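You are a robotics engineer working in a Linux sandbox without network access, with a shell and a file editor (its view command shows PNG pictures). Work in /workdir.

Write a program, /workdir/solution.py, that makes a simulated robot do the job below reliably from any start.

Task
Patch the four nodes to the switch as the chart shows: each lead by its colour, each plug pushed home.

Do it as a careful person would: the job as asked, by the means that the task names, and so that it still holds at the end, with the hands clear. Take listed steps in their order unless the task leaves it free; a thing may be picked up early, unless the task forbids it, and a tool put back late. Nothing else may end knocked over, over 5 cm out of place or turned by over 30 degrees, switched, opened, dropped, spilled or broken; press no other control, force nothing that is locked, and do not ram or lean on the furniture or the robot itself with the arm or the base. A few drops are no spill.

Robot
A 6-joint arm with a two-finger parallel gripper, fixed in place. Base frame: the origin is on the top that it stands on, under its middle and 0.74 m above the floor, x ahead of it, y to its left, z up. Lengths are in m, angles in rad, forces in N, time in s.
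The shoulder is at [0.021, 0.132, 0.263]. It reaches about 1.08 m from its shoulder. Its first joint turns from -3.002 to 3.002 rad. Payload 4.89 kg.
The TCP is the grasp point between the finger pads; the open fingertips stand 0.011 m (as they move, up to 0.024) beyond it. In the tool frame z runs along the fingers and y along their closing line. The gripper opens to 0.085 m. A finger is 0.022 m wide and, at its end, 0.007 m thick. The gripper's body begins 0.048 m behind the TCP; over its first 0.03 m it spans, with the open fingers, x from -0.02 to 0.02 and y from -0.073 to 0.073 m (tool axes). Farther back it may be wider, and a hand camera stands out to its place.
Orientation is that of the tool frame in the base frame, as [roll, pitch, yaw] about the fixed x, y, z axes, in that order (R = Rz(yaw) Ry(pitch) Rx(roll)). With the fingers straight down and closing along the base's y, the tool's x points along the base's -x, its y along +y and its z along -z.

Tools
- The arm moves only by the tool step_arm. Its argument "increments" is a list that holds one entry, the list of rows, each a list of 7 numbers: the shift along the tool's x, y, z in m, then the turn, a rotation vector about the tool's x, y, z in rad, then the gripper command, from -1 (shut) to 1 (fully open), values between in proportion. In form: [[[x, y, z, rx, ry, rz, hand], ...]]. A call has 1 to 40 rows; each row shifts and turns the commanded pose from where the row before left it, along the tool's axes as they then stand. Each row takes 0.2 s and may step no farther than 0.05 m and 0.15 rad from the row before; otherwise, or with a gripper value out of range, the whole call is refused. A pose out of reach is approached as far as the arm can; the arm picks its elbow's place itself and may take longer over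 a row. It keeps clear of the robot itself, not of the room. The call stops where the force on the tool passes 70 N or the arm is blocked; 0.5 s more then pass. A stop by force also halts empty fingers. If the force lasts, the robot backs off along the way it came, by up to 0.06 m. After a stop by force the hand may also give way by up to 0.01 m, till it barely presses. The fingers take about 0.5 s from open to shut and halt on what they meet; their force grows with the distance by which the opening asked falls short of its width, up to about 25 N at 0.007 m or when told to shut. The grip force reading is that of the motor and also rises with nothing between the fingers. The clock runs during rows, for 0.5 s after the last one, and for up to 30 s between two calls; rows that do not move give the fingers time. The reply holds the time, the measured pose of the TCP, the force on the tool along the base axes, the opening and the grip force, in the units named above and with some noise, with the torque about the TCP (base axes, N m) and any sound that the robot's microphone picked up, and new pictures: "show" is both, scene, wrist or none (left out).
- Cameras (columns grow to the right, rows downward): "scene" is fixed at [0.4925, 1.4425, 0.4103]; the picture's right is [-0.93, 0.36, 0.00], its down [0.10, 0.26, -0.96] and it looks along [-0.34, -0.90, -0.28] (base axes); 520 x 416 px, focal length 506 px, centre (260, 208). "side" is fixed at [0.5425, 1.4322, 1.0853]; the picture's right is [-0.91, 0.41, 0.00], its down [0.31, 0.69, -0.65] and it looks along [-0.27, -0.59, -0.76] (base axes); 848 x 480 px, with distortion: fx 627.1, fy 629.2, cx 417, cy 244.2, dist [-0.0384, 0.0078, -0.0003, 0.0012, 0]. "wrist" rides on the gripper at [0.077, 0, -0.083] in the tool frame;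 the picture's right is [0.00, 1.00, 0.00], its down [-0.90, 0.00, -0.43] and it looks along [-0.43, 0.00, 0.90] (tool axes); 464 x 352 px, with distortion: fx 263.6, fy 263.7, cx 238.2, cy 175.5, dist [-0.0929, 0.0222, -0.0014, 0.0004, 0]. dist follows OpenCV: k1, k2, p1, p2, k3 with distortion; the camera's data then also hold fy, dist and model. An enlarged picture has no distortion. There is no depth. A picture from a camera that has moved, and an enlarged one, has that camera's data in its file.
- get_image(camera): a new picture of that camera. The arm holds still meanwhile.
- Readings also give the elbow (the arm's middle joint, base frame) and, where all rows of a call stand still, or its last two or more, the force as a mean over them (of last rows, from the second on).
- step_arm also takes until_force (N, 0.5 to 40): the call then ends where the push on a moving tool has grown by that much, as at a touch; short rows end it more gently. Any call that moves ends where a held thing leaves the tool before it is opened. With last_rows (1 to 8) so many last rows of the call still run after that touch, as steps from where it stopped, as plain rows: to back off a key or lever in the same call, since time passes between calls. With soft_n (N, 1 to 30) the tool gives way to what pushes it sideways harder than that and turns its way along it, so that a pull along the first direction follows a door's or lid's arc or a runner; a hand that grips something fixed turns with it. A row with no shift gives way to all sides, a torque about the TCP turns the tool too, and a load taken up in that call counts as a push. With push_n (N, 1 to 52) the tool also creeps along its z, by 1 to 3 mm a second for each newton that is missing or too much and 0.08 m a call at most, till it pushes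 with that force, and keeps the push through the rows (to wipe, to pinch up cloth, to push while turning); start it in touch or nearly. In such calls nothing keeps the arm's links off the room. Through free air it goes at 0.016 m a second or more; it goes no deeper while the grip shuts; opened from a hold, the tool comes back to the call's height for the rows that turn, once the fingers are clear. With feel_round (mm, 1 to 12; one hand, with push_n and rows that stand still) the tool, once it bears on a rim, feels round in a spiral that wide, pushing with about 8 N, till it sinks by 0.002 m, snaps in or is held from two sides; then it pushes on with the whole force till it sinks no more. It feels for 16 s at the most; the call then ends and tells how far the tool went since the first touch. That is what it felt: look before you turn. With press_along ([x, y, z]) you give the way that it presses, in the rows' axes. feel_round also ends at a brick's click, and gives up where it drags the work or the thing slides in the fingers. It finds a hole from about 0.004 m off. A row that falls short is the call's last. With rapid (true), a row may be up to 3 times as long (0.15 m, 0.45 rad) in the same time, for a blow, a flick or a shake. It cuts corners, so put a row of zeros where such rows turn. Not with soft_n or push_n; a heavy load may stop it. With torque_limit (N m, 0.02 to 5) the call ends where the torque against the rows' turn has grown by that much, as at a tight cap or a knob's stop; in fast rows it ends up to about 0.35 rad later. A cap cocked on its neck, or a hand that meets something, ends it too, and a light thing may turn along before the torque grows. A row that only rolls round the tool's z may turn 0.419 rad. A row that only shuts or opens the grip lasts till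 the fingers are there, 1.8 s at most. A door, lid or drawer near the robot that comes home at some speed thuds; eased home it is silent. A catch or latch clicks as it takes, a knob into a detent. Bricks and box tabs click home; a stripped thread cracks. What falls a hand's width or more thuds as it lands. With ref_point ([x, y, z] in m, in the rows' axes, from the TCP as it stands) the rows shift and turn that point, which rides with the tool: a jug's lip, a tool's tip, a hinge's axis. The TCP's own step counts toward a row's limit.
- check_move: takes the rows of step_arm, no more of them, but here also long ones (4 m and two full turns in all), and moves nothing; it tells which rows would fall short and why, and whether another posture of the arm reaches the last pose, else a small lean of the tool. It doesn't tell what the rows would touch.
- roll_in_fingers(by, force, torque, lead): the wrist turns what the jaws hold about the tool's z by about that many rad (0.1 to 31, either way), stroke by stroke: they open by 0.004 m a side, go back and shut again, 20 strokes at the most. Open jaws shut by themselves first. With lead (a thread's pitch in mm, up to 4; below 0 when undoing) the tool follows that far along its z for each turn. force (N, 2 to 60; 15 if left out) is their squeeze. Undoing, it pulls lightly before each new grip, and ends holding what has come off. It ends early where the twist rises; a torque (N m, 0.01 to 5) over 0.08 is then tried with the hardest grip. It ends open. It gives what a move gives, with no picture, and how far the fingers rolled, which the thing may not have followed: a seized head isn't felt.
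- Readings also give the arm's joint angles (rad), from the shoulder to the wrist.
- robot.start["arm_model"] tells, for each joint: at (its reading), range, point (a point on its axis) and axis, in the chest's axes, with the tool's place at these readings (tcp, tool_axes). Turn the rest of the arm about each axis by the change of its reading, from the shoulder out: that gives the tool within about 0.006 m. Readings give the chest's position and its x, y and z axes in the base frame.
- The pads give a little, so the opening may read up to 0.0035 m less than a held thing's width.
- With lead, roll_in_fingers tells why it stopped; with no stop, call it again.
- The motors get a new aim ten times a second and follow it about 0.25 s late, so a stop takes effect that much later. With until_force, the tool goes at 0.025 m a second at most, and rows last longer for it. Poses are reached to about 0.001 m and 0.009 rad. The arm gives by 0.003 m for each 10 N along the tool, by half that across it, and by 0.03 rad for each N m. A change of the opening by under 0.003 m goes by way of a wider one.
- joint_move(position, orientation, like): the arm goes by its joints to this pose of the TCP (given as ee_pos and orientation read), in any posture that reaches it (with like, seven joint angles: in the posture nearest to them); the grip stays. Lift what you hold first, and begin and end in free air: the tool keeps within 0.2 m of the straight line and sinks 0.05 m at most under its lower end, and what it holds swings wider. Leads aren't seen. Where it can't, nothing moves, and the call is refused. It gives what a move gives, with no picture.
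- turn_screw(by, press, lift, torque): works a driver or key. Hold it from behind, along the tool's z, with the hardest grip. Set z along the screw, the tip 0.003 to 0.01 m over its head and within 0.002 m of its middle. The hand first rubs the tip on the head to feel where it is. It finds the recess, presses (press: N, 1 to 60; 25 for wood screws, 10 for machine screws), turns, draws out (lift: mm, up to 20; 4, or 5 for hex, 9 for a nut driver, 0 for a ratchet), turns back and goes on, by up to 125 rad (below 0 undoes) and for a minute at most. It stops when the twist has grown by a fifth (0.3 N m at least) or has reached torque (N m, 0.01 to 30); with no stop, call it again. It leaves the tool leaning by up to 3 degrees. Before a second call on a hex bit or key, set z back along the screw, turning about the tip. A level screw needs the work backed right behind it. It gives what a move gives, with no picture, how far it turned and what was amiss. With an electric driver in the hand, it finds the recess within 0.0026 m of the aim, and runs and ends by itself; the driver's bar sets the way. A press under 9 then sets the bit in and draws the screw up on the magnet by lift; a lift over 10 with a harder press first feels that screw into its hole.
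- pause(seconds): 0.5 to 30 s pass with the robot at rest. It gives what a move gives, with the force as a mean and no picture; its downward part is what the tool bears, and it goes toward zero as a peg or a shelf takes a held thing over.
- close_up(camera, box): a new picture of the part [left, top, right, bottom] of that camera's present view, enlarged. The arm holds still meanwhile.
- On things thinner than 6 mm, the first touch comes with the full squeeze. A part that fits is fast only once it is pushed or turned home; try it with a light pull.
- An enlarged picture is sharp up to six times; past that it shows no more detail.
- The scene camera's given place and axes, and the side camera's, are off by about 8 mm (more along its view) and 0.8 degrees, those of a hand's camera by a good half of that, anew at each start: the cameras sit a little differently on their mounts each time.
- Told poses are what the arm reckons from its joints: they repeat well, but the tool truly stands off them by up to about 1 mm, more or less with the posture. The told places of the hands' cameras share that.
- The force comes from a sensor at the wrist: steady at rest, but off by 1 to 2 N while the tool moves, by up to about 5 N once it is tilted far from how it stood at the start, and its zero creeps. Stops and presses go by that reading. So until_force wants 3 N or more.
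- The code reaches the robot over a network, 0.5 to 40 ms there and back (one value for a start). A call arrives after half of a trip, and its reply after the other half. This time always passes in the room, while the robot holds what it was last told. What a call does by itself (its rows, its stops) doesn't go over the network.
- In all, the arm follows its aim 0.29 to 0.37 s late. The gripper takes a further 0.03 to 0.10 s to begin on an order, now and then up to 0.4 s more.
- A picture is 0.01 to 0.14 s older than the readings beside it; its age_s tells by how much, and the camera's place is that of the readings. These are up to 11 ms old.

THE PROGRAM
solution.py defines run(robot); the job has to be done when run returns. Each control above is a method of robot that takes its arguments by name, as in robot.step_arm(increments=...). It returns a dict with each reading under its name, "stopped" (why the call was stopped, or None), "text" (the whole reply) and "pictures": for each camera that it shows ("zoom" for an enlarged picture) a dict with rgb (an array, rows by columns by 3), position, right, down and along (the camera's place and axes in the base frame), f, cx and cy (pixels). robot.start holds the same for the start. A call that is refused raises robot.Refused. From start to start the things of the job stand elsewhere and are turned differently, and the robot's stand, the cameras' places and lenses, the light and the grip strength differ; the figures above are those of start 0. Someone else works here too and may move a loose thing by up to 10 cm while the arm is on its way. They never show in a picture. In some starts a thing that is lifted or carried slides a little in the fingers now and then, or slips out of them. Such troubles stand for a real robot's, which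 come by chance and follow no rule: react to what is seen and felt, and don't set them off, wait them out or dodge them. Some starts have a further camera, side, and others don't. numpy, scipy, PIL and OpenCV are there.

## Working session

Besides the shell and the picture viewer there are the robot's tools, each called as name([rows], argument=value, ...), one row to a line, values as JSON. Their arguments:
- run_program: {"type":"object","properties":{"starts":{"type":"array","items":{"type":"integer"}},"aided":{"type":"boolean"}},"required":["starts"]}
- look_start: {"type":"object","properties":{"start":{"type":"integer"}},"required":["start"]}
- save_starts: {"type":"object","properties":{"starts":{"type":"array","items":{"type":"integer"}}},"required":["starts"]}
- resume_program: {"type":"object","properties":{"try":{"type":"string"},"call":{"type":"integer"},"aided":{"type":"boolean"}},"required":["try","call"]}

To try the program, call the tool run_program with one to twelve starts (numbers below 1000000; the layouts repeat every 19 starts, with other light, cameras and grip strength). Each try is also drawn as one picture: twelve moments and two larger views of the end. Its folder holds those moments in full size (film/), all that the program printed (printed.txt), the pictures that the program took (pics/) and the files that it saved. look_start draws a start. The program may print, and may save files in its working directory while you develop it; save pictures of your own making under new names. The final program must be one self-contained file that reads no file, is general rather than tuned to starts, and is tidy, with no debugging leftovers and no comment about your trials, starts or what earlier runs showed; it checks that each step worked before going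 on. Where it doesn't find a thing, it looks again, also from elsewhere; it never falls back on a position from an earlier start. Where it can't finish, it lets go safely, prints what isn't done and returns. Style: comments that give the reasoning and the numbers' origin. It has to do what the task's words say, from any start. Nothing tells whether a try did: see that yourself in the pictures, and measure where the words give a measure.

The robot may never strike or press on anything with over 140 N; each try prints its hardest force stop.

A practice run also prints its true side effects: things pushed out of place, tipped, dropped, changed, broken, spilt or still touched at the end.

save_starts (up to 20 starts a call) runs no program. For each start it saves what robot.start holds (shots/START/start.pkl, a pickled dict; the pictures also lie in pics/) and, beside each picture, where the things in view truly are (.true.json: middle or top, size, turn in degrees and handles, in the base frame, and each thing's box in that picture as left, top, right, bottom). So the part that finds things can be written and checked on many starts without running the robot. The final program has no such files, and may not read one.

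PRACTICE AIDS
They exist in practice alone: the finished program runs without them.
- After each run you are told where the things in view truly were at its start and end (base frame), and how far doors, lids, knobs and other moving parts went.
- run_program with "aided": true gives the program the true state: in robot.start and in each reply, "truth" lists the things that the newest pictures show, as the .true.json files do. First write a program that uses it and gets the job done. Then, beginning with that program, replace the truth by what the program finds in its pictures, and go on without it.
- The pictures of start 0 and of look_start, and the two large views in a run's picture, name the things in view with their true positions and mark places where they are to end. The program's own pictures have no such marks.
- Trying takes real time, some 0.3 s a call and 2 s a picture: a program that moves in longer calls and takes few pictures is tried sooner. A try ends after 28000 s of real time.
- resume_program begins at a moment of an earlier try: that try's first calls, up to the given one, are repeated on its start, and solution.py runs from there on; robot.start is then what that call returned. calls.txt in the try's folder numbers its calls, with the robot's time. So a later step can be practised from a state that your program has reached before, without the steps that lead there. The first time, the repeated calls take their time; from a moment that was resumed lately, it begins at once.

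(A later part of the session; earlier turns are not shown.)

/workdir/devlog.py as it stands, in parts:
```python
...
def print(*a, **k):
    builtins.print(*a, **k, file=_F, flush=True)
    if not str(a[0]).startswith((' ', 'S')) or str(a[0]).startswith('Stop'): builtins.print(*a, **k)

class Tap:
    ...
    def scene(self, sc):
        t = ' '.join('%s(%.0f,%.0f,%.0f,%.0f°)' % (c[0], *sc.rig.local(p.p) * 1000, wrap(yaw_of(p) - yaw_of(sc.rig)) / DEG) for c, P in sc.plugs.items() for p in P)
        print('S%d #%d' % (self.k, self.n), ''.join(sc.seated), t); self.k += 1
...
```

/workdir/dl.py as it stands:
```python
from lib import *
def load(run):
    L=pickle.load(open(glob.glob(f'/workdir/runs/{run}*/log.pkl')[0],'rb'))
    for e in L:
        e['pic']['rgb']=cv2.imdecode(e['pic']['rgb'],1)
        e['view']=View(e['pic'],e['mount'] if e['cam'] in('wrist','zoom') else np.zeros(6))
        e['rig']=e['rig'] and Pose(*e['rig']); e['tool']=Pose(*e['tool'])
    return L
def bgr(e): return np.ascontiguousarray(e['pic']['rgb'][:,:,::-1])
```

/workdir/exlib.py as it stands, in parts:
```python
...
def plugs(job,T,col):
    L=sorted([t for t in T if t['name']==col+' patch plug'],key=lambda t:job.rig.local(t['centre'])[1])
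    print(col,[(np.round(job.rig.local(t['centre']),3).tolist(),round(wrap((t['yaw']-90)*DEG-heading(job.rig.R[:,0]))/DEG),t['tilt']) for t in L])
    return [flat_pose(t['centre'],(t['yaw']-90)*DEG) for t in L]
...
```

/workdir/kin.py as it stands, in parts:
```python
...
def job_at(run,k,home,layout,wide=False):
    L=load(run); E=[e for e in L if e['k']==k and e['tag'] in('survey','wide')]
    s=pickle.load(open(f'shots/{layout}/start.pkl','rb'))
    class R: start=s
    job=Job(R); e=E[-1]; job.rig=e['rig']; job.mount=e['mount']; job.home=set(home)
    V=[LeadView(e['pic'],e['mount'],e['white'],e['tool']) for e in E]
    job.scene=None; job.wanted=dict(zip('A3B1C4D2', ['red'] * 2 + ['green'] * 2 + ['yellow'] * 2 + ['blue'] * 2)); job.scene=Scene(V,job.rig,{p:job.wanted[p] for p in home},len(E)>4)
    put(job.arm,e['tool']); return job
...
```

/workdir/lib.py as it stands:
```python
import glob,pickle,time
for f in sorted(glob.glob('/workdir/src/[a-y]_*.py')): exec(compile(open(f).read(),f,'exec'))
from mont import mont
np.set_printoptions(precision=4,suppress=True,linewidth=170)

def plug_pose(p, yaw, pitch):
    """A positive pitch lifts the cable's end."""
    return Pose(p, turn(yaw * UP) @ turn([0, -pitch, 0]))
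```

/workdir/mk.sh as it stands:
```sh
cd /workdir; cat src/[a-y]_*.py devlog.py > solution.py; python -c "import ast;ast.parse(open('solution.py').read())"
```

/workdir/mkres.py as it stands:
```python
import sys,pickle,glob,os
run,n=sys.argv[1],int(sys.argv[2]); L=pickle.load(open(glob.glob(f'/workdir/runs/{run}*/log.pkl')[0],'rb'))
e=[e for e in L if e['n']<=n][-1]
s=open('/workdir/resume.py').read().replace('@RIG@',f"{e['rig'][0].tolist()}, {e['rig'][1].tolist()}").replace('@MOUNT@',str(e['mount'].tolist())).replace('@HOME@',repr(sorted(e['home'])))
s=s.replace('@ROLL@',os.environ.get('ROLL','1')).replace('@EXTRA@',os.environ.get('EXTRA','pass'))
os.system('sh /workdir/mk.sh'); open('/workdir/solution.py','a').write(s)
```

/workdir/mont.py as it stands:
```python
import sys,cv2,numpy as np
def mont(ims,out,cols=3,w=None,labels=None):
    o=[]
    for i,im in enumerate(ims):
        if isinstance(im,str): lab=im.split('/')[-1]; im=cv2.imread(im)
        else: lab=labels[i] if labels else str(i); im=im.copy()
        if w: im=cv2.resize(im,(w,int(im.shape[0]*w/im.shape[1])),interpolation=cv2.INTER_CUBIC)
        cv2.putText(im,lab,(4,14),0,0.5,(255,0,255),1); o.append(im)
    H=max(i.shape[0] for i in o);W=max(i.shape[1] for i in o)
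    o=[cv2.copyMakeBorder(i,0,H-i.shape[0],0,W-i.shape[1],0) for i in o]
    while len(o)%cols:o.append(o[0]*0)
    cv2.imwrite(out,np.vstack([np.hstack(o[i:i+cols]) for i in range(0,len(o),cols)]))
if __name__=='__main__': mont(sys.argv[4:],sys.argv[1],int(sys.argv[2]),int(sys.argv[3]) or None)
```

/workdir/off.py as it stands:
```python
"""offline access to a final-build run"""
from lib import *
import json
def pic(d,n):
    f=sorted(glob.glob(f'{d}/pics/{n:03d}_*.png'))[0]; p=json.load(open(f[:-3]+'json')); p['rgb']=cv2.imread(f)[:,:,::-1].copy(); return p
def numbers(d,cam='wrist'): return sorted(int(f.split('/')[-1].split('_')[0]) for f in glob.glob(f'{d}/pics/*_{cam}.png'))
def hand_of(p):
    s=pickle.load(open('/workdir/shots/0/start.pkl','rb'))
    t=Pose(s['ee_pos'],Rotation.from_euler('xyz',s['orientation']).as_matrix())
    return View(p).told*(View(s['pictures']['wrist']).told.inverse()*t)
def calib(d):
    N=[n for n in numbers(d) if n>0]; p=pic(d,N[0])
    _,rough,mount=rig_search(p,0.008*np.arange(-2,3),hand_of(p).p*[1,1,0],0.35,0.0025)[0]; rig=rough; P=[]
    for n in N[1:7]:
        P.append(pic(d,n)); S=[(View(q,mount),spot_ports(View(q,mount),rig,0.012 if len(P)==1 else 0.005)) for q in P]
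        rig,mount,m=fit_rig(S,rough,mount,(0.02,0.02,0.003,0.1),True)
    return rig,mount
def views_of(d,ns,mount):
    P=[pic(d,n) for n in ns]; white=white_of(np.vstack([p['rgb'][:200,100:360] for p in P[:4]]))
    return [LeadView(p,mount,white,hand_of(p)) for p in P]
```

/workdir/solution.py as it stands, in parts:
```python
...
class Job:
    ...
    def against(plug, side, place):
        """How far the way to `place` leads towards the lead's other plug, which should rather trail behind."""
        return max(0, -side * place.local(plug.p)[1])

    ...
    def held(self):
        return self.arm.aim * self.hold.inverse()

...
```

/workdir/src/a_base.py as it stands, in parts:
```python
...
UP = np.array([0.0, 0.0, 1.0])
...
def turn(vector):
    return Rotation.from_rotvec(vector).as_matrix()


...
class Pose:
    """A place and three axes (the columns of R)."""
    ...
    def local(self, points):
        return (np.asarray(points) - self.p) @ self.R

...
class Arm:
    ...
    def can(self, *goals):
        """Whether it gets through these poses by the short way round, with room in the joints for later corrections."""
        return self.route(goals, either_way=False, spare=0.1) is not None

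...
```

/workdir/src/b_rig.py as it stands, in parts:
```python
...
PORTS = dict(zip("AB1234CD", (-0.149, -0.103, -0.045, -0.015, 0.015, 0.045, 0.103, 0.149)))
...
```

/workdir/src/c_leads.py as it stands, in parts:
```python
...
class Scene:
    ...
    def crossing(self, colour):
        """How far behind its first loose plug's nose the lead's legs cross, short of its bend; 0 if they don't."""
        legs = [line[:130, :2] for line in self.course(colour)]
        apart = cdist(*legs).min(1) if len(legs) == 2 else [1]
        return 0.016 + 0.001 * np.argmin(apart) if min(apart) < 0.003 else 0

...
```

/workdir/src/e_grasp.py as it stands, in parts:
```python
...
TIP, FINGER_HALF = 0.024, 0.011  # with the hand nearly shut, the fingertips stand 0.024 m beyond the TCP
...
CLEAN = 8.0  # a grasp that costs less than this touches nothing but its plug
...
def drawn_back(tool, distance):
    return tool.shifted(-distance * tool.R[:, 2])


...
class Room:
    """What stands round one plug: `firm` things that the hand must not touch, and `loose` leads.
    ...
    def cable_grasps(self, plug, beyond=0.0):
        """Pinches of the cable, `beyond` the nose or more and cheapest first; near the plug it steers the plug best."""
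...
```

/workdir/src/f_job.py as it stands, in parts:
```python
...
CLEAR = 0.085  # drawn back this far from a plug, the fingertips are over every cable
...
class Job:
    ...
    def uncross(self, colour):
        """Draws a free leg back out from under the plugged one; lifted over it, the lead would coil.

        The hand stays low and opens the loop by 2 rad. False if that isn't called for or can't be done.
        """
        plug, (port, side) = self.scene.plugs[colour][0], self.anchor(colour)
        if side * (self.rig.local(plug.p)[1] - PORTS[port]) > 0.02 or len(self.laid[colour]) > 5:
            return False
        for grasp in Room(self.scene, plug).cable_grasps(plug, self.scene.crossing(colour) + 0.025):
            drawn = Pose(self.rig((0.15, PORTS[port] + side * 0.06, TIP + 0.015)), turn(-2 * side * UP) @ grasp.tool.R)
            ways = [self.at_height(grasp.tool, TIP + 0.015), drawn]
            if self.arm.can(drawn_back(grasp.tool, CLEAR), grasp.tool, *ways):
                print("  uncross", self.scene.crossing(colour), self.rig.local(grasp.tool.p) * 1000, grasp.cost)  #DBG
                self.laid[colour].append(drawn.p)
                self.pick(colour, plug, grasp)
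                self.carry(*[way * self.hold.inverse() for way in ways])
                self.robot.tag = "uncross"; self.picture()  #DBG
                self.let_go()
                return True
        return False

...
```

resume_program(try="027_start394", call=89, aided=true)

```text
start 394: the program ran to its end; ended at 531 s after 166 calls; force stops 0; side effects: none; picture: runs/033_start394/film.png
truly, at the start (base frame, m): red patch lead middle [0.245, 0.783, 0.003]; red patch plug middle [0.152, 0.769, 0.006], turned 85.0 degrees; red patch plug middle [0.155, 0.812, 0.006], turned 85.0 degrees; green patch lead middle [0.268, 0.612, 0.003]; green patch plug middle [0.177, 0.59, 0.006], turned 91.0 degrees; green patch plug middle [0.177, 0.633, 0.006], turned 91.0 degrees; yellow patch lead middle [0.265, 0.897, 0.003]; yellow patch plug middle [0.183, 0.853, 0.006], turned 105.0 degrees; yellow patch plug middle [0.172, 0.894, 0.006], turned 105.0 degrees; blue patch lead middle [0.315, 0.726, 0.003]; blue patch plug middle [0.224, 0.699, 0.006], turned 93.0 degrees; blue patch plug middle [0.222, 0.742, 0.006], turned 93.0 degrees
truly, at the end (base frame, m): red patch lead middle [0.167, 0.678, 0.026]; red patch plug middle [0.09, 0.594, 0.042], turned 92.0 degrees; red patch plug middle [0.084, 0.757, 0.042], turned 90.0 degrees; green patch lead middle [0.367, 0.637, 0.004]; green patch plug middle [0.293, 0.575, 0.006], turned 116.0 degrees; green patch plug middle [0.269, 0.645, 0.007], turned 100.0 degrees; yellow patch lead middle [0.265, 0.897, 0.003]; yellow patch plug middle [0.183, 0.853, 0.006], turned 105.0 degrees; yellow patch plug middle [0.172, 0.894, 0.006], turned 105.0 degrees; blue patch lead middle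 [0.317, 0.725, 0.003]; blue patch plug middle [0.231, 0.683, 0.006], turned 102.0 degrees; blue patch plug middle [0.222, 0.742, 0.006], turned 93.0 degrees; patch rig middle [0.023, 0.741, 0.04], turned 92.0 degrees; yellow node module middle [0.178, 0.955, 0.031], turned 90.0 degrees; green node module middle [0.083, 0.955, 0.031], turned 90.0 degrees; patch chart middle [-0.116, 0.743, 0.13], turned 86.0 degrees
the fingers met something beside the red plug; looking again
the fingers met something beside the red plug; looking again
the fingers met something beside the red plug; looking again
the fingers met something beside the red plug; looking again
the fingers met something beside the red plug; looking again
the fingers met something beside the red plug; looking again
home ['3', 'A']
```

```bash
cd /workdir && cut -c1-200 runs/033_start394/details.txt | grep -v "skip 0.1 0.17 0.19$" | head -40; cat > su.py <<'EOF'
from dl import *
from mont import mont
import sys
L=load(sys.argv[1]); ims=[];lab=[]
for k in range(int(sys.argv[2])):
    for tag in ('uncross',):
        E=[e for e in L if e['k']==k and e['tag']==tag]
        if E: ims.append(bgr(E[0])); lab.append(f'{tag} {k}')
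    E=[e for e in L if e['k']==k and e['tag']=='survey']
    if len(E)>3: ims.append(bgr(E[3])); lab.append(f'S{k}')
mont(ims,'v/m.png',4,400,lab)
EOF
python su.py 033_start394 9
```

```text
S0 #8 3 r(57,67,6,-72°) y(114,105,6,11°) y(104,148,6,11°) g(213,-178,6,25°) g(192,-107,6,8°) b(149,-51,6,1°) b(149,-7,6,1°)
  next red False {('red', 'blue')} ['red']
  uncross 0.08 [131.3 -42.1  24.2] 36.4271975511966
   [12 stop: stopped in row 5: the force on the tool changed by as much as was aske]
the fingers met something beside the red plug; looking again
S1 #22 3 r(56,67,6,-72°) y(114,105,6,11°) y(104,148,6,11°) g(213,-178,6,25°) g(192,-107,6,7°) b(149,-51,6,1°) b(149,-8,6,1°)
  next red False {('red', 'blue')} ['red']
  uncross 0.08 [132.  -42.1  24.2] 36.4271975511966
   [26 stop: stopped in row 5: the force on the tool changed by as much as was aske]
the fingers met something beside the red plug; looking again
S2 #42 3 r(57,67,6,-72°) y(114,105,6,12°) y(104,147,6,11°) g(212,-178,6,24°) g(192,-107,6,8°) b(149,-50,6,0°) b(149,-7,6,1°)
  next red False {('red', 'blue')} ['red']
  uncross 0.081 [130.8 -42.   24.2] 36.4271975511966
   [46 stop: stopped in row 5: the force on the tool changed by as much as was aske]
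the fingers met something beside the red plug; looking again
S3 #56 3 r(56,67,6,-72°) y(114,106,6,11°) y(104,148,6,11°) g(213,-178,6,25°) g(192,-107,6,7°) b(149,-50,6,0°) b(149,-7,6,1°)
  next red False {('red', 'blue')} ['red']
  uncross 0.08 [130.8 -42.   24.2] 36.4271975511966
   [60 stop: stopped in row 5: the force on the tool changed by as much as was aske]
the fingers met something beside the red plug; looking again
S4 #70 3 r(56,67,6,-72°) y(114,106,6,12°) y(104,148,6,11°) g(192,-107,6,7°) g(213,-178,6,25°) b(149,-50,6,1°) b(148,-7,6,1°)
  next red False {('red', 'blue')} ['red']
  uncross 0.081 [131.  -42.2  25.4] 36.31212380918187
   [74 stop: stopped in row 5: the force on the tool changed by as much as was aske]
the fingers met something beside the red plug; looking again
S5 #84 3 r(56,67,6,-72°) y(114,105,6,12°) y(104,148,6,11°) g(191,-107,6,7°) g(213,-178,6,25°) b(149,-50,6,1°) b(149,-7,6,1°)
  next red False {('red', 'blue')} ['red']
  uncross 0.081 [131.3 -42.   24.2] 36.4271975511966
   [88 stop: stopped in row 5: the force on the tool changed by as much as was aske]
the fingers met something beside the red plug; looking again
S6 #104 3 r(56,67,6,-72°) y(114,105,6,11°) y(104,147,6,11°) g(213,-178,6,24°) g(192,-107,6,8°) b(149,-50,6,0°) b(149,-7,6,1°)
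  next red False {('red', 'blue')} ['red']
  lay red [56.5 66.6  6. ] [ 60. -65.   6.] -7.3 True
  cost 2.7 grip 0.0031 [-0.4  0.2  0.2]
  heights [70, 70]   [113 stop: stopped in row 4: the force on the tool changed by as much as was aske]
S7 #123 3 r(64,-73,6,40°) y(114,105,6,11°) y(104,147,6,11°) g(192,-107,6,7°) g(213,-178,6,25°) b(155,-67,6,10°) b(149,-8,6,1°)
  next red False {('red', 'blue')} 
  above [-0.5  0.2  0. ] -1 6 0.023 True  gentle 0.0148  cost 0.0 grip 0.0143 [-0.3  0.4  0.5]
  rig 12/ [-0.1 -0.6 -0.4 -0.6]  hover A [ 2.4 -0.2  2.2] -0.3 0.011 across 0.2
  push 14/0 11/2 8/3 5/4 4/6 3/8 3/10 2/10 -0/9 -2/9 -3/9 True [-2.6 -0.2 -1.1] pull -4.8 0.2
```

```bash
cd /workdir && sh mk.sh && cat lib.py | head -20; python - <<'EOF'
from kin import *
job=job_at('033_start394',0,'3',394%19)
sc=job.scene
for c,p,cab in sc.ends:
    if c=='red': print((sc.rig.local(cab)[::2]*1000).round().astype(int).tolist())
plug=sc.plugs['red'][0]
for g in Room(sc,plug).cable_grasps(plug,0)[::2]:
    print((sc.rig.local(g.tool.p)*1000).round(), round(g.cost,1), job.arm.can(drawn_back(g.tool,CLEAR),g.tool))
EOF
```

```text
import glob,pickle,time
for f in sorted(glob.glob('/workdir/src/[a-y]_*.py')): exec(compile(open(f).read(),f,'exec'))
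from mont import mont
np.set_printoptions(precision=4,suppress=True,linewidth=170)

def plug_pose(p, yaw, pitch):
    """A positive pitch lifts the cable's end."""
    return Pose(p, turn(yaw * UP) @ turn([0, -pitch, 0]))


[[65, 40, 6], [68, 32, 6], [71, 25, 6], [73, 17, 5], [77, 10, 4], [81, 3, 2], [85, -3, 1], [89, -10, 1], [94, -17, 1], [99, -22, 1], [105, -28, 1], [110, -34, 2], [116, -38, 4], [124, -41, 5], [131, -42, 7], [139, -40, 8], [145, -35, 9], [148, -28, 10], [149, -20, 11]]
[[39, 15, 42], [47, 15, 41], [55, 14, 40], [63, 14, 38], [70, 14, 35], [78, 13, 33], [85, 12, 30], [93, 10, 28], [100, 8, 25], [108, 7, 23], [115, 6, 22], [123, 5, 21], [131, 4, 20], [139, 3, 18], [145, -2, 17], [148, -9, 15], [149, -17, 14], [149, -25, 13], [147, -32, 12]]
[ 99. -22.  24.] 2.7 True
[ 96. -20.  24.] 3.0 True
[107. -31.  24.] 3.2 True
[113. -36.  24.] 3.4 True
[102. -25.  24.] 3.9 False
[105. -28.  24.] 4.0 False
[110. -34.  24.] 4.3 False
[ 94. -17.  24.] 6.9 True
[116. -38.  24.] 10.5 True
[ 91. -14.  24.] 12.6 True
[ 89. -10.  24.] 15.1 True
[120. -40.  24.] 21.7 True
[120. -40.  24.] 22.8 False
[71. 25. 24.] 25.7 True
[71. 25. 24.] 26.7 False
[83.  0. 24.] 29.7 True
[72. 21. 24.] 32.2 True
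[75. 14. 24.] 32.6 True
[81.  3. 24.] 32.7 True
[72. 21. 24.] 33.2 False
[75. 14. 24.] 33.6 False
[81.  3. 24.] 33.8 False
[124. -41.  24.] 34.2 True
[124. -41.  24.] 35.2 False
[135. -42.  24.] 35.5 True
[145. -35.  26.] 35.7 False
[147. -32.  27.] 36.1 False
[127. -42.  24.] 36.3 False
[135. -42.  24.] 36.6 True
[145. -35.  26.] 36.8 True
[147. -32.  27.] 37.1 True
```

```bash
cd /workdir && python - <<'EOF'
def edit(p,*pairs):
    s=open(p).read()
    for a,b in pairs:
        assert s.count(a)==1,(s.count(a),a); s=s.replace(a,b)
    open(p,'w').write(s)
edit('src/f_job.py',('''        The hand stays low and opens the loop by 2 rad. False if that isn't called for or can't be done.
''','''        The hand stays low and turns the loop open. False if that isn't called for or can't be done.
'''),
('''> 0.02 or len(self.laid[colour]) > 5:''','''> 0.02 or self.failures[colour] % 4 > 1:'''),
('''        for grasp in Room(self.scene, plug).cable_grasps(plug, self.scene.crossing(colour) + 0.025):
            drawn = Pose(self.rig((0.15, PORTS[port] + side * 0.06, TIP + 0.015)), turn(-2 * side * UP) @ grasp.tool.R)
''','''        grasps = Room(self.scene, plug).cable_grasps(plug, self.scene.crossing(colour) + 0.025)
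        for angle, grasp in itertools.product((2, 1.6, 1.2, 0.8), [grasp for grasp in grasps if grasp.cost < 2 * CLEAN][:8]):
            drawn = Pose(self.rig((0.15, PORTS[port] + side * 0.06, TIP + 0.015)), turn(-angle * side * UP) @ grasp.tool.R)
'''),('''self.rig.local(grasp.tool.p) * 1000, grasp.cost)  #DBG''','''self.rig.local(grasp.tool.p) * 1000, grasp.cost, angle)  #DBG'''))
EOF
EXTRA="job.undone = lambda: [c for c in Job.undone(job) if c == 'red']" python mkres.py 027_start394 89
```

```text
(no output)
```

resume_program(try="027_start394", call=89, aided=true)

```text
start 394: the program ran to its end; ended at 305 s after 69 calls; force stops 0; side effects: none; picture: runs/034_start394/film.png
truly, at the start (base frame, m): red patch lead middle [0.245, 0.783, 0.003]; red patch plug middle [0.152, 0.769, 0.006], turned 85.0 degrees; red patch plug middle [0.155, 0.812, 0.006], turned 85.0 degrees; green patch lead middle [0.268, 0.612, 0.003]; green patch plug middle [0.177, 0.59, 0.006], turned 91.0 degrees; green patch plug middle [0.177, 0.633, 0.006], turned 91.0 degrees; yellow patch lead middle [0.265, 0.897, 0.003]; yellow patch plug middle [0.183, 0.853, 0.006], turned 105.0 degrees; yellow patch plug middle [0.172, 0.894, 0.006], turned 105.0 degrees; blue patch lead middle [0.315, 0.726, 0.003]; blue patch plug middle [0.224, 0.699, 0.006], turned 93.0 degrees; blue patch plug middle [0.222, 0.742, 0.006], turned 93.0 degrees
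truly, at the end (base frame, m): red patch lead middle [0.169, 0.679, 0.026]; red patch plug middle [0.092, 0.595, 0.042], turned 92.0 degrees; red patch plug middle [0.085, 0.758, 0.042], turned 90.0 degrees; green patch lead middle [0.367, 0.637, 0.004]; green patch plug middle [0.293, 0.575, 0.006], turned 116.0 degrees; green patch plug middle [0.269, 0.645, 0.007], turned 100.0 degrees; yellow patch lead middle [0.265, 0.897, 0.003]; yellow patch plug middle [0.183, 0.853, 0.006], turned 105.0 degrees; yellow patch plug middle [0.172, 0.894, 0.006], turned 105.0 degrees; blue patch lead middle [0.314, 0.726, 0.003]; blue patch plug middle [0.224, 0.699, 0.006], turned 93.0 degrees; blue patch plug middle [0.222, 0.742, 0.006], turned 93.0 degrees; patch rig middle [0.024, 0.741, 0.04], turned 92.0 degrees; yellow node module middle [0.178, 0.955, 0.031], turned 90.0 degrees; green node module middle [0.083, 0.955, 0.031], turned 90.0 degrees; patch chart middle [-0.116, 0.743, 0.13], turned 86.0 degrees
home ['3', 'A']
```

```bash
cd /workdir && cut -c1-200 runs/034_start394/details.txt | grep -v "skip 0.1 0.17 0.19$" | head -40; python su.py 034_start394 9
```

```text
S0 #8 3 r(57,67,6,-72°) y(114,105,6,11°) y(104,147,6,11°) g(192,-107,6,8°) g(213,-178,6,25°) b(149,-51,6,1°) b(149,-7,6,1°)
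  next red False {('red', 'blue')} ['red']
  uncross 0.08 [ 99.7 -22.2  24.2] 2.6999999999999997 1.6
  cost 2.7 grip 0.0029 [-0.2  0.1  0.2]
   [17 stop: stopped in row 2: the force on the tool changed by as much as was aske]
S1 #27 3 r(60,-88,6,29°) y(114,105,6,11°) y(104,147,6,11°) g(213,-178,6,25°) g(192,-107,6,8°) b(149,-50,6,0°) b(148,-7,6,1°)
  next red False {('red', 'blue')} 
  above [-0.4  0.6  0. ] 0 6 0.019 True  gentle 0.0148  cost 0.0 grip 0.0143 [-0.5  0.1  0.7]
  rig 12/ [-0.4 -0.2 -0.5 -0.2]  hover A [2.8 0.2 2.8] 0.4 0.008 across 0.5
  push 13/0 11/2 8/4 6/4 6/4 5/6 4/9 3/11 3/12 -0/10 True [-0.   0.4 -1.4] pull -5.0 0.2
S2 #69 A3 y(114,106,6,12°) y(105,148,6,11°) g(192,-107,6,7°) g(213,-178,6,25°) b(149,-50,6,1°) b(149,-7,6,0°)
home ['3', 'A']
```

View /workdir/v/m.png

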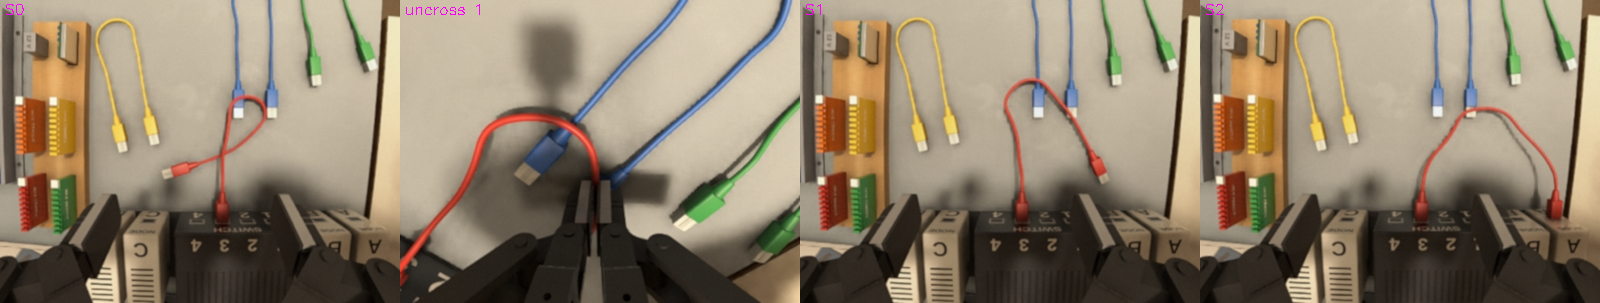

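```bash
cd /workdir && sh mk.sh && cat >> solution.py <<'EOF'

# ---- stress: provoke wrong-side landings of first plugs
_first, _over = Job.first_plug, Job.overhead
def first_plug(self, colour):
    self.against = lambda plug, side, place: -0.5 * min(0.12, Job.against(plug, side, place)) if place.p[2] > self.rig.p[2] + 0.05 else Job.against(plug, side, place)
    def over(place, side):
        if place.p[2] < self.rig.p[2] + 0.05: return _over(self, place, side)
        ways = _over(self, place, side); print('  STRESS against', round(1000 * Job.against(self.held(), side, place)))
        return [ways[0], ways[-1]]
    self.overhead = over
    try: return _first(self, colour)
    finally: del self.against, self.overhead
Job.first_plug = first_plug
EOF
```

```text
(no output)
```

run_program(starts=[1140,1143,1146,1149,1152,1155], aided=true)

```text
start 1140: the program ran to its end; ended at 1099 s after 594 calls; force stops 0; side effects: none; picture: runs/035_start1140/film.png
truly, at the start (base frame, m): red patch lead middle [0.31, 0.762, 0.003]; red patch plug middle [0.216, 0.759, 0.006], turned 78.0 degrees; red patch plug middle [0.225, 0.801, 0.007], turned 79.0 degrees; green patch lead middle [0.234, 0.6, 0.003]; green patch plug middle [0.142, 0.584, 0.006], turned 87.0 degrees; green patch plug middle [0.144, 0.627, 0.006], turned 87.0 degrees; yellow patch lead middle [0.22, 0.806, 0.003]; yellow patch plug middle [0.131, 0.776, 0.006], turned 95.0 degrees; yellow patch plug middle [0.127, 0.819, 0.006], turned 95.0 degrees; blue patch lead middle [0.238, 0.721, 0.003]; blue patch plug middle [0.163, 0.683, 0.006], turned 120.0 degrees; blue patch plug middle [0.141, 0.72, 0.006], turned 120.0 degrees; orange t-shirt middle [0.127, 0.393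, 0.03], its own corners (two of the hem, then the upper outer ends) [[0.162, 0.382, 0.001], [0.152, 0.324, 0.002], [0.171, 0.361, 0.023], [0.092, 0.393, 0.001]], the middle of its top edge [0.093, 0.329, 0.002], 21% lying open
truly, at the end (base frame, m): red patch lead middle [0.171, 0.668, 0.024]; red patch plug middle [0.09, 0.587, 0.042], turned 90.0 degrees; red patch plug middle [0.093, 0.75, 0.042], turned 86.0 degrees; green patch lead middle [0.147, 0.672, 0.049]; green patch plug middle [0.09, 0.633, 0.042], turned 89.0 degrees; green patch plug middle [0.091, 0.691, 0.042], turned 89.0 degrees; yellow patch lead middle [0.181, 0.813, 0.022]; yellow patch plug middle [0.094, 0.781, 0.042], turned 88.0 degrees; yellow patch plug middle [0.094, 0.839, 0.042], turned 89.0 degrees; blue patch lead middle [0.172, 0.794, 0.022]; blue patch plug middle [0.092, 0.722, 0.042], turned 91.0 degrees; blue patch plug middle [0.096, 0.884, 0.042], turned 86.0 degrees; patch rig middle [0.031, 0.737, 0.039], turned 89.0 degrees; yellow node module middle [0.178, 0.955, 0.03], turned 90.0 degrees; green node module middle [0.083, 0.955, 0.03], turned 90.0 degrees; patch chart middle [-0.11, 0.755, 0.13], turned 97.0 degrees
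the green plug didn't lie flat; looking again
the green plug didn't lie flat; looking again
the green plug didn't lie flat; looking again
the green plug didn't lie flat; looking again
All four leads are patched and latched.

start 1143: the program ran to its end; ended at 1479 s after 785 calls; force stops 0; side effects: none; picture: runs/035_start1143/film.png
truly, at the start (base frame, m): red patch lead middle [0.282, 0.789, 0.003]; red patch plug middle [0.19, 0.769, 0.006], turned 89.0 degrees; red patch plug middle [0.191, 0.812, 0.006], turned 89.0 degrees; green patch lead middle [0.255, 0.583, 0.003]; green patch plug middle [0.161, 0.583, 0.006], turned 77.0 degrees; green patch plug middle [0.171, 0.625, 0.006], turned 77.0 degrees; yellow patch lead middle [0.301, 0.886, 0.003]; yellow patch plug middle [0.211, 0.863, 0.006], turned 91.0 degrees; yellow patch plug middle [0.21, 0.906, 0.006], turned 91.0 degrees; blue patch lead middle [0.302, 0.708, 0.003]; blue patch plug middle [0.215, 0.673, 0.006], turned 98.0 degrees; blue patch plug middle [0.208, 0.716, 0.006], turned 98.0 degrees
truly, at the end (base frame, m): red patch lead middle [0.19, 0.678, 0.023]; red patch plug middle [0.113, 0.593, 0.042], turned 94.0 degrees; red patch plug middle [0.109, 0.755, 0.042], turned 89.0 degrees; green patch lead middle [0.228, 0.703, 0.03]; green patch plug middle [0.112, 0.639, 0.042], turned 95.0 degrees; green patch plug middle [0.24, 0.755, 0.008], turned -37.0 degrees; yellow patch lead middle [0.195, 0.82, 0.022]; yellow patch plug middle [0.109, 0.786, 0.042], turned 90.0 degrees; yellow patch plug middle [0.108, 0.844, 0.042], turned 91.0 degrees; blue patch lead middle [0.188, 0.81, 0.023]; blue patch plug middle [0.11, 0.727, 0.042], turned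 93.0 degrees; blue patch plug middle [0.107, 0.89, 0.042], turned 90.0 degrees; patch rig middle [0.048, 0.74, 0.04], turned 91.0 degrees; power module middle [0.277, 0.955, 0.026], turned 90.0 degrees; yellow node module middle [0.177, 0.955, 0.031], turned 90.0 degrees; module holder middle [0.175, 0.976, 0.007], turned 90.0 degrees
the yellow plug didn't lie flat; looking again
the fingers didn't close on the yellow lead as they should; looking again
the green plug didn't lie flat; looking again
the lead was stopped on its way; looking again
the green plug isn't where it was; looking again
the green plug isn't where it was; looking again
the green plug isn't where it was; looking again
Stopped: too many troubles (dev)
Traceback (most recent call last):
  File "solution.py", line 1646, in patch
    self.advance(colour, in_the_way)
    ~~~~~~~~~~~~^^^^^^^^^^^^^^^^^^^^
  File "solution.py", line 1301, in advance
    return self.second_plug(colour, free[0]) if len(free) == 1 else self.first_plug(colour)
           ~~~~~~~~~~~~~~~~^^^^^^^^^^^^^^^^^
  File "solution.py", line 1337, in second_plug
    self.pick(colour, plug, grasp)
    ~~~~~~~~~^^^^^^^^^^^^^^^^^^^^^
  File "solution.py", line 1464, in pick
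    raise Trouble(f"the {colour} plug isn't where it was")
<run_path>.Trouble: the green plug isn't where it was

During handling of the above exception, another exception occurred:

Traceback (most recent call last):
  File "solution.py", line 1661, in run
    job.patch()
    ~~~~~~~~~^^
  File "solution.py", line 1651, in patch
    self.robot.trouble()  #DBG
    ~~~~~~~~~~~~~~~~~~^^
  File "solution.py", line 1705, in trouble
    if self.troubles >= 7: raise Trouble('too many troubles (dev)')
                           ^^^^^^^^^^^^^^^^^^^^^^^^^^^^^^^^^^^^^^^^
<run_path>.Trouble: too many troubles (dev)
Not patched: 1

start 1146: the program ran to its end; ended at 1104 s after 618 calls; force stops 0; side effects: none; picture: runs/035_start1146/film.png
truly, at the start (base frame, m): red patch lead middle [0.283, 0.791, 0.003]; red patch plug middle [0.193, 0.762, 0.006], turned 95.0 degrees; red patch plug middle [0.19, 0.805, 0.006], turned 95.0 degrees; green patch lead middle [0.266, 0.614, 0.003]; green patch plug middle [0.174, 0.595, 0.006], turned 89.0 degrees; green patch plug middle [0.175, 0.638, 0.006], turned 89.0 degrees; yellow patch lead middle [0.309, 0.891, 0.003]; yellow patch plug middle [0.218, 0.87, 0.006], turned 90.0 degrees; yellow patch plug middle [0.218, 0.913, 0.006], turned 90.0 degrees; blue patch lead middle [0.247, 0.7, 0.003]; blue patch plug middle [0.156, 0.676, 0.006], turned 91.0 degrees; blue patch plug middle [0.155, 0.719, 0.006], turned 91.0 degrees; orange t-shirt middle [0.127, 0.393, 0.03], its own corners (two of the hem, then the upper outer ends) [[0.162, 0.382, 0.002], [0.152, 0.324, 0.002], [0.171, 0.361, 0.023], [0.092, 0.393, 0.002]], the middle of its top edge [0.093, 0.329, 0.002], 21% lying open; patch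 rig middle [0.046, 0.744, 0.04], turned 90.0 degrees; patch chart middle [-0.11, 0.743, 0.13], turned 92.0 degrees
truly, at the end (base frame, m): red patch lead middle [0.187, 0.684, 0.029]; red patch plug middle [0.109, 0.598, 0.042], turned 95.0 degrees; red patch plug middle [0.106, 0.759, 0.042], turned 88.0 degrees; green patch lead middle [0.209, 0.669, 0.023]; green patch plug middle [0.108, 0.643, 0.041], turned 94.0 degrees; green patch plug middle [0.189, 0.662, 0.007], turned -121.0 degrees; yellow patch lead middle [0.194, 0.822, 0.023]; yellow patch plug middle [0.106, 0.79, 0.042], turned 90.0 degrees; yellow patch plug middle [0.106, 0.848, 0.042], turned 91.0 degrees; blue patch lead middle [0.184, 0.811, 0.022]; blue patch plug middle [0.107, 0.731, 0.042], turned 92.0 degrees; blue patch plug middle [0.105, 0.894, 0.042], turned 89.0 degrees; orange t-shirt middle [0.127, 0.393, 0.03], its own corners (two of the hem, then the upper outer ends) [[0.162, 0.382, 0.002], [0.152, 0.324, 0.002], [0.171, 0.361, 0.023], [0.092, 0.393, 0.002]], the middle of its top edge [0.093, 0.329, 0.002], 21% lying open; patch rig middle [0.045, 0.745, 0.04], turned 90.0 degrees; patch chart middle [-0.11, 0.743, 0.13], turned 92.0 degrees; yellow node module middle [0.178, 0.955, 0.031], turned 90.0 degrees
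the yellow plug didn't lie flat; looking again
the green plug didn't lie flat; looking again
the lead was stopped on its way; looking again
the lead was stopped on its way; looking again
no free green plug shows; looking again
no free green plug shows; looking again
no free green plug shows; looking again
Stopped: too many troubles (dev)
Traceback (most recent call last):
  File "solution.py", line 1646, in patch
    self.advance(colour, in_the_way)
    ~~~~~~~~~~~~^^^^^^^^^^^^^^^^^^^^
  File "solution.py", line 1293, in advance
    raise Trouble(f"no free {colour} plug shows")
<run_path>.Trouble: no free green plug shows

During handling of the above exception, another exception occurred:

Traceback (most recent call last):
  File "solution.py", line 1661, in run
    job.patch()
    ~~~~~~~~~^^
  File "solution.py", line 1651, in patch
    self.robot.trouble()  #DBG
    ~~~~~~~~~~~~~~~~~~^^
  File "solution.py", line 1705, in trouble
    if self.troubles >= 7: raise Trouble('too many troubles (dev)')
                           ^^^^^^^^^^^^^^^^^^^^^^^^^^^^^^^^^^^^^^^^
<run_path>.Trouble: too many troubles (dev)
Not patched: 1

start 1149: the program ran to its end; ended at 1443 s after 773 calls; force stops 0; side effects: none; picture: runs/035_start1149/film.png
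truly, at the start (base frame, m): red patch lead middle [0.261, 0.765, 0.003]; red patch plug middle [0.167, 0.762, 0.006], turned 79.0 degrees; red patch plug middle [0.175, 0.804, 0.006], turned 79.0 degrees; green patch lead middle [0.226, 0.62, 0.003]; green patch plug middle [0.134, 0.599, 0.006], turned 90.0 degrees; green patch plug middle [0.134, 0.642, 0.006], turned 90.0 degrees; yellow patch lead middle [0.279, 0.859, 0.003]; yellow patch plug middle [0.186, 0.849, 0.006], turned 83.0 degrees; yellow patch plug middle [0.191, 0.892, 0.006], turned 83.0 degrees; blue patch lead middle [0.312, 0.688, 0.003]; blue patch plug middle [0.221, 0.663, 0.006], turned 92.0 degrees; blue patch plug middle [0.22, 0.706, 0.006], turned 92.0 degrees
truly, at the end (base frame, m): red patch lead middle [0.173, 0.669, 0.022]; red patch plug middle [0.093, 0.59, 0.042], turned 90.0 degrees; red patch plug middle [0.096, 0.753, 0.042], turned 86.0 degrees; green patch lead middle [0.124, 0.622, 0.024]; green patch plug middle [0.094, 0.636, 0.043], turned 89.0 degrees; green patch plug middle [0.095, 0.692, 0.042], turned 85.0 degrees; yellow patch lead middle [0.184, 0.812, 0.022]; yellow patch plug middle [0.096, 0.783, 0.042], turned 88.0 degrees; yellow patch plug middle [0.097, 0.842, 0.042], turned 90.0 degrees; blue patch lead middle [0.176, 0.805, 0.022]; blue patch plug middle [0.095, 0.724, 0.042], turned 92.0 degrees; blue patch plug middle [0.098, 0.887, 0.042], turned 87.0 degrees; patch rig middle [0.034, 0.74, 0.04], turned 89.0 degrees; yellow node module middle [0.177, 0.955, 0.031], turned 90.0 degrees; green node module middle [0.082, 0.955, 0.031], turned 90.0 degrees; patch chart middle [-0.109, 0.758, 0.13], turned 87.0 degrees
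the yellow plug didn't lie flat; looking again
the green plug didn't lie flat; looking again
the fingers met something beside the green plug; looking again
All four leads are patched and latched.

start 1152: the program ran to its end; ended at 837 s after 450 calls; force stops 0; side effects: none; picture: runs/035_start1152/film.png
truly, at the start (base frame, m): red patch lead middle [0.253, 0.781, 0.003]; red patch plug middle [0.164, 0.752, 0.006], turned 95.0 degrees; red patch plug middle [0.16, 0.795, 0.006], turned 95.0 degrees; green patch lead middle [0.319, 0.6, 0.004]; green patch plug middle [0.226, 0.595, 0.006], turned 80.0 degrees; green patch plug middle [0.233, 0.637, 0.007], turned 80.0 degrees; yellow patch lead middle [0.318, 0.864, 0.003]; yellow patch plug middle [0.232, 0.827, 0.006], turned 100.0 degrees; yellow patch plug middle [0.225, 0.87, 0.006], turned 100.0 degrees; blue patch lead middle [0.234, 0.637, 0.003]; blue patch plug middle [0.14, 0.639, 0.006], turned 75.0 degrees; blue patch plug middle [0.151, 0.681, 0.006], turned 75.0 degrees; orange t-shirt middle [0.127, 0.393, 0.03], its own corners (two of the hem, then the upper outer ends) [[0.162, 0.382, 0.002], [0.152, 0.324, 0.002], [0.171, 0.361, 0.023], [0.092, 0.393, 0.002]], the middle of its top edge [0.093, 0.33, 0.002], 21% lying open; patch rig middle [0.038, 0.74, 0.04], turned 90.0 degrees; patch chart middle [-0.099, 0.759, 0.13], turned 90.0 degrees
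truly, at the end (base frame, m): red patch lead middle [0.178, 0.672, 0.022]; red patch plug middle [0.1, 0.591, 0.042], turned 91.0 degrees; red patch plug middle [0.099, 0.755, 0.042], turned 88.0 degrees; green patch lead middle [0.188, 0.666, 0.023]; green patch plug middle [0.1, 0.637, 0.042], turned 90.0 degrees; green patch plug middle [0.1, 0.695, 0.042], turned 90.0 degrees; yellow patch lead middle [0.188, 0.814, 0.025]; yellow patch plug middle [0.1, 0.785, 0.042], turned 90.0 degrees; yellow patch plug middle [0.1, 0.843, 0.042], turned 90.0 degrees; blue patch lead middle [0.18, 0.806, 0.022]; blue patch plug middle [0.1, 0.726, 0.042], turned 93.0 degrees; blue patch plug middle [0.1, 0.888, 0.042], turned 87.0 degrees; patch rig middle [0.038, 0.74, 0.04], turned 90.0 degrees; yellow node module middle [0.178, 0.955, 0.031], turned 90.0 degrees; green node module middle [0.083, 0.955, 0.031], turned 90.0 degrees; patch chart middle [-0.099, 0.759, 0.13], turned 90.0 degrees
All four leads are patched and latched.

start 1155: the program ran to its end; ended at 965 s after 526 calls; force stops 0; side effects: none; picture: runs/035_start1155/film.png
truly, at the start (base frame, m): red patch lead middle [0.231, 0.783, 0.003]; red patch plug middle [0.143, 0.754, 0.006], turned 95.0 degrees; red patch plug middle [0.137, 0.795, 0.006], turned 92.0 degrees; green patch lead middle [0.312, 0.61, 0.003]; green patch plug middle [0.219, 0.6, 0.006], turned 83.0 degrees; green patch plug middle [0.224, 0.643, 0.006], turned 83.0 degrees; yellow patch lead middle [0.241, 0.834, 0.004]; yellow patch plug middle [0.153, 0.862, 0.006], turned 60.0 degrees; yellow patch plug middle [0.163, 0.88, 0.006], turned 73.0 degrees; blue patch lead middle [0.308,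 0.759, 0.004]; blue patch plug middle [0.217, 0.737, 0.006], turned 90.0 degrees; blue patch plug middle [0.216, 0.779, 0.007], turned 90.0 degrees; orange t-shirt middle [0.127, 0.393, 0.03], its own corners (two of the hem, then the upper outer ends) [[0.162, 0.382, 0.002], [0.152, 0.324, 0.002], [0.171, 0.361, 0.023], [0.092, 0.393, 0.002]], the middle of its top edge [0.093, 0.33, 0.002], 21% lying open
truly, at the end (base frame, m): red patch lead middle [0.178, 0.676, 0.022]; red patch plug middle [0.099, 0.591, 0.042], turned 91.0 degrees; red patch plug middle [0.1, 0.754, 0.042], turned 87.0 degrees; green patch lead middle [0.188, 0.666, 0.022]; green patch plug middle [0.1, 0.637, 0.042], turned 90.0 degrees; green patch plug middle [0.099, 0.695, 0.042], turned 90.0 degrees; yellow patch lead middle [0.189, 0.816, 0.026]; yellow patch plug middle [0.099, 0.785, 0.041], turned 90.0 degrees; yellow patch plug middle [0.1, 0.843, 0.042], turned 90.0 degrees; blue patch lead middle [0.179, 0.813, 0.026]; blue patch plug middle [0.1, 0.726, 0.042], turned 93.0 degrees; blue patch plug middle [0.099, 0.889, 0.042], turned 89.0 degrees; patch rig middle [0.038, 0.74, 0.04], turned 90.0 degrees; yellow node module middle [0.178, 0.955, 0.031], turned 90.0 degrees; green node module middle [0.083, 0.955, 0.031], turned 90.0 degrees; orange node module middle [0.178, 0.997, 0.031], turned 90.0 degrees
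All four leads are patched and latched.
```

```bash
cd /workdir && md5sum solution.py old/final_028.py && ls runs | tail -8 && for s in 1140 1143 1146 1149 1152 1155; do echo "== $s"; grep -h "^S\|STRESS\|uncross\|looking again\|  roll\|  lay" runs/035_start$s/details.txt | sed -E 's/^(S[0-9]+ #[0-9]+ [A-D1-4]*) .*/\1/; s/.*(STRESS against [-0-9]+).*/\1/; s/; looking again//' | cut -c1-75 | tr '\n' '|' | cut -c1-1500; echo; done
```

```text
68325112772ce2081d3002b1175e7210  solution.py
34d2caf2f80e2df77c48f3ba691abfa7  old/final_028.py
033_start394
034_start394
035_start1140
035_start1143
035_start1146
035_start1149
035_start1152
035_start1155
== 1140
S0 #27 |  lay red [134.4  26.4   6. ] [240.   27.5   6. ] 6.0 False|S1 #49 |  lay yellow [44.3 84.9  6. ] [190.  132.5   6. ] 1.9 False|STRESS against 0|S4 #159 2D|  lay green [  64.8 -108.     6. ] [ 190.  -107.5    6. ] 1.3 False|STRESS against 0|S6 #222 A2D|STRESS against 88|S8 #309 A3C2D|STRESS against 109|S10 #392 A34CB2D|  lay green [ 146.  -156.7    6. ] [150. -23.   6.] 1.5 False|the green plug didn't lie flat|S11 #413 A34CB2D|  lay green [ 145.8 -158.6    6. ] [150. -23.   6.] 9.6 True|the green plug didn't lie flat|S13 #458 A34CB2D|  lay green [200.  -45.6   6. ] [150.   7.   6.] -7.9 True|the green plug didn't lie flat|S15 #495 A34CB2D|  lay green [178.2  -3.9   6. ] [120.   7.   6.] 5.0 True|the green plug didn't lie flat|S17 #532 A34CB2D|  lay green [172.5   1.    9.4] [150.  37.   6.] 14.6 True|S18 #551 A34CB2D|S19 #594 A34CB12D|

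== 1143
S0 #27 |  lay blue [114.9 -69.7   6. ] [190.  -72.5   6. ] 0.8 False|  lay green [  70.6 -117.3    6. ] [ 190.  -107.5    6. ] 2.5 False|STRESS against 114|S3 #112 3|  uncross 0.049 [ 82.2 -14.   24.2] 1.7999999999999998 1.2|S4 #131 3|S5 #173 A3|  lay yellow [115.6 120.3   6. ] [190.  107.5   6. ] 0.8 False|  lay green [ 215.  -180.7    6. ] [ 190.  -152.5    6. ] 2.3 False|S7 #223 A3|STRESS against 0|S8 #276 A3D|  lay blue [213.1   5.1   6. ] [60. 69.  6.] 0.9 False|S9 #304 A3D|S10 #352 A32D|STRESS against 109|S11 #407 A3C2D|the yellow plug didn't lie flat|S12 #436 A3C2D|the fingers didn't close on the yellow lead as they should|S13 #465 A3C2D|  lay yellow [139.7   3.7   9.4] [150. -37.   6.] -5.9 True|S14 #490 A3C2D|S15 #544 A34C2D|STRESS against 88|S16 #587 A34CB2D|  lay green [ 147.3 -155.     6. ] [150. -23.   6.] 0.9 False|the green plug didn't lie flat|S17 #606 A34CB2D|  lay green [ 146.6 -155.     6. ] [150. -23.   6.] 15.7 True|  uncross 0.13 [105.2 -49.8  33.7] 9.294696232341437 2|S19 #644 A34CB2D|  uncross 0.092 [ 89.  -47.4  33.9] 3.897197551196598 2|S20 #663 A34CB2D|  uncross 0.076 [ 88.9 -46.9  30.7] 2.55 2|S21 #682 A34CB2D|  uncross 0.068 [ 86.1 -51.1  27.2] 2.55 2|S22 #701 A34CB2D|  lay green [141.4 -96.4   6. ] [150.   7.   6.] 5.8 False|the lead was stopped on its way|S23 #732 A34CB2D|  lay green [134.2  15.4   6. ] [150.  37.   6.] -1.3 True|  above [-2.4  0.8  0. ] -1 -13 0.484 Truethe green plug isn't where it was|S25 #765 A34CB2D|  above [-2.2  0.8  0. ]

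== 1146
S0 #27 |  lay yellow [122.7 125.2   6. ] [190.  107.5   6. ] 0.7 False|  lay red [97.8 17.2  6. ] [190.   17.5   6. ] 0.9 False|STRESS against 89|S3 #114 2|  uncross 0.019 [116.9  16.   26. ] 7.647239678375388 2|S4 #133 2|  lay blue [152.9 110.7   6. ] [60. 65.  6.] 4.8 True|S6 #193 2D|  lay green [  79.4 -107.2    6. ] [190.  -97.5   6. ] 1.1 False|STRESS against 127|S8 #258 32D|  lay red [22.5  7.4  6. ] [ 60. -65.   6.] 6.1 True|S10 #318 A32D|STRESS against 115|the yellow plug didn't lie flat|S12 #385 A3C2D|  lay yellow [153.   36.3   6. ] [150.  -7.   6.] 5.9 True|S14 #448 A34C2D|STRESS against 103|S15 #493 A34CB2D|  lay green [ 114.5 -134.6    6. ] [150. -23.   6.] 1.8 False|the green plug didn't lie flat|S16 #513 A34CB2D|  lay green [ 113.5 -135.5    6. ] [150.   7.   6.] 30.0 True|the lead was stopped on its way|S17 #539 A34CB2D|  lay green [ 117.8 -150.3   10.4] [150.  37.   6.] 4.4 True|S18 #560 A34CB2D|  lay green [  84.  -134.5    6. ] [150. -23.   6.] 35.2 False|the lead was stopped on its way|S19 #590 A34CB2D|no free green plug shows|S20 #604 A34CB2D|no free green plug shows|S21 #618 A34CB2D|no free green plug shows|Stopped: too many troubles (dev)|

== 1149
S0 #27 |  lay blue [132.8 -34.    6. ] [240.  -37.5   6. ] 1.2 False|S1 #55 |  lay green [  46.8 -141.     6. ] [ 190.  -152.5    6. ] 5.6 False|S2 #83 |STRESS against 108|S3 #133 3|  uncross 0.028 [ 77.8 -14.1  24.2] 1.3499999999999999 1.2|S4 #158 3|S5 #208 A3|  lay yellow [ 99.5 109.7   6. ] [190.  107.5   6. ] 0.9 False|S6 #236 A3|  lay green [191.3 -76.3   6. ] [190.   52.5   6. ] 1.3 False|STRESS against 151|S8 #300 A32|  uncross 0.097 [80.9 36.  24.2] 4.187201529297084 2|S9 #319 A32|  lay blue [32.4 17.   6. ] [60. 65.  6.] 5.2 True|S11 #383 A32D|  lay green [252.7 -11.6   6. ] [240.  -12.5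   6. ] 0.1 False|S12 #411 A32D|  lay yellow [185.8 120.3   6. ] [190.  132.5   6. ] 4.7 True|S13 #435 A32D|STRESS against 92|S14 #487 A3C2D|the yellow plug didn't lie flat|S15 #515 A3C2D|  lay yellow [139.2  24.5   6. ] [150.  -7.   6.] 5.9 True|S16 #540 A3C2D|S17 #595 A34C2D|STRESS against 131|S18 #635 A34C12D|the green plug didn't lie flat|S19 #653 A34C12D|  lay green [145.8 -46.2   6. ] [  60. -185.    6.] 23.6 True|the fingers met something beside the green plug|S20 #673 A34C12D|  lay green [146.5 -39.8   6. ] [  90. -185.    6.] -8.6 True|S22 #773 A34CB12D|

== 1152
S0 #27 |  lay yellow [144.7  87.8   6. ] [190.   97.5   6. ] 0.8 False|  lay red [76.1 11.8  6. ] [190.    7.5   6. ] 1.1 False|  lay green [ 145.2 -103.3    6. ] [240.  -37.5   6. ] 3.5 False|S3 #92 |STRESS against 146|S4 #133 2|  uncross 0.041 [103.5  11.1  24.2] 1.65 2|S5 #152 2|S6 #197 2D|STRESS against 0|S7 #238 A2D|S8 #281 A32D|STRESS against 0|S9 #323 A342D|S10 #365 A34C2D|STRESS against 43|S11 #409 A34C12D|S12 #450 A34CB12D|

== 1155
S0 #27 |  lay green [136.2 -97.9   6. ] [190.  -97.5   6. ] 0.5 False|S1 #49 |  lay blue [129.6  -3.6   6. ] [190.  -52.5   6. ] 3.2 False|S2 #70 |  lay yellow [ 66.1 122.    6. ] [240.   37.5   6. ] 7.3 True|STRESS against 100|S4 #131 3|  lay red [24.4 -4.5  6. ] [ 60. -65.   6.] 5.0 True|S6 #188 A3|STRESS against 97|S7 #230 A32|  uncross 0.114 [94.1 30.3 24.2] 4.497197551196598 2|S8 #249 A32|  uncross 0.08700000000000001 [125.7  53.5  24.2] 5.199680888689035 2|S9 #269 A32|  uncross 0.038 [102.6  13.5  37.7] 1.7971975511965976 2|S10 #288 A32|S11 #332 A32D|STRESS against 0|S12 #374 A312D|  lay green [ 181. -179.    6.] [  60. -185.    6.] 0.9 False|S14 #438 A3B12D|STRESS against 2|S15 #480 A3CB12D|S16 #526 A34CB12D|
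```

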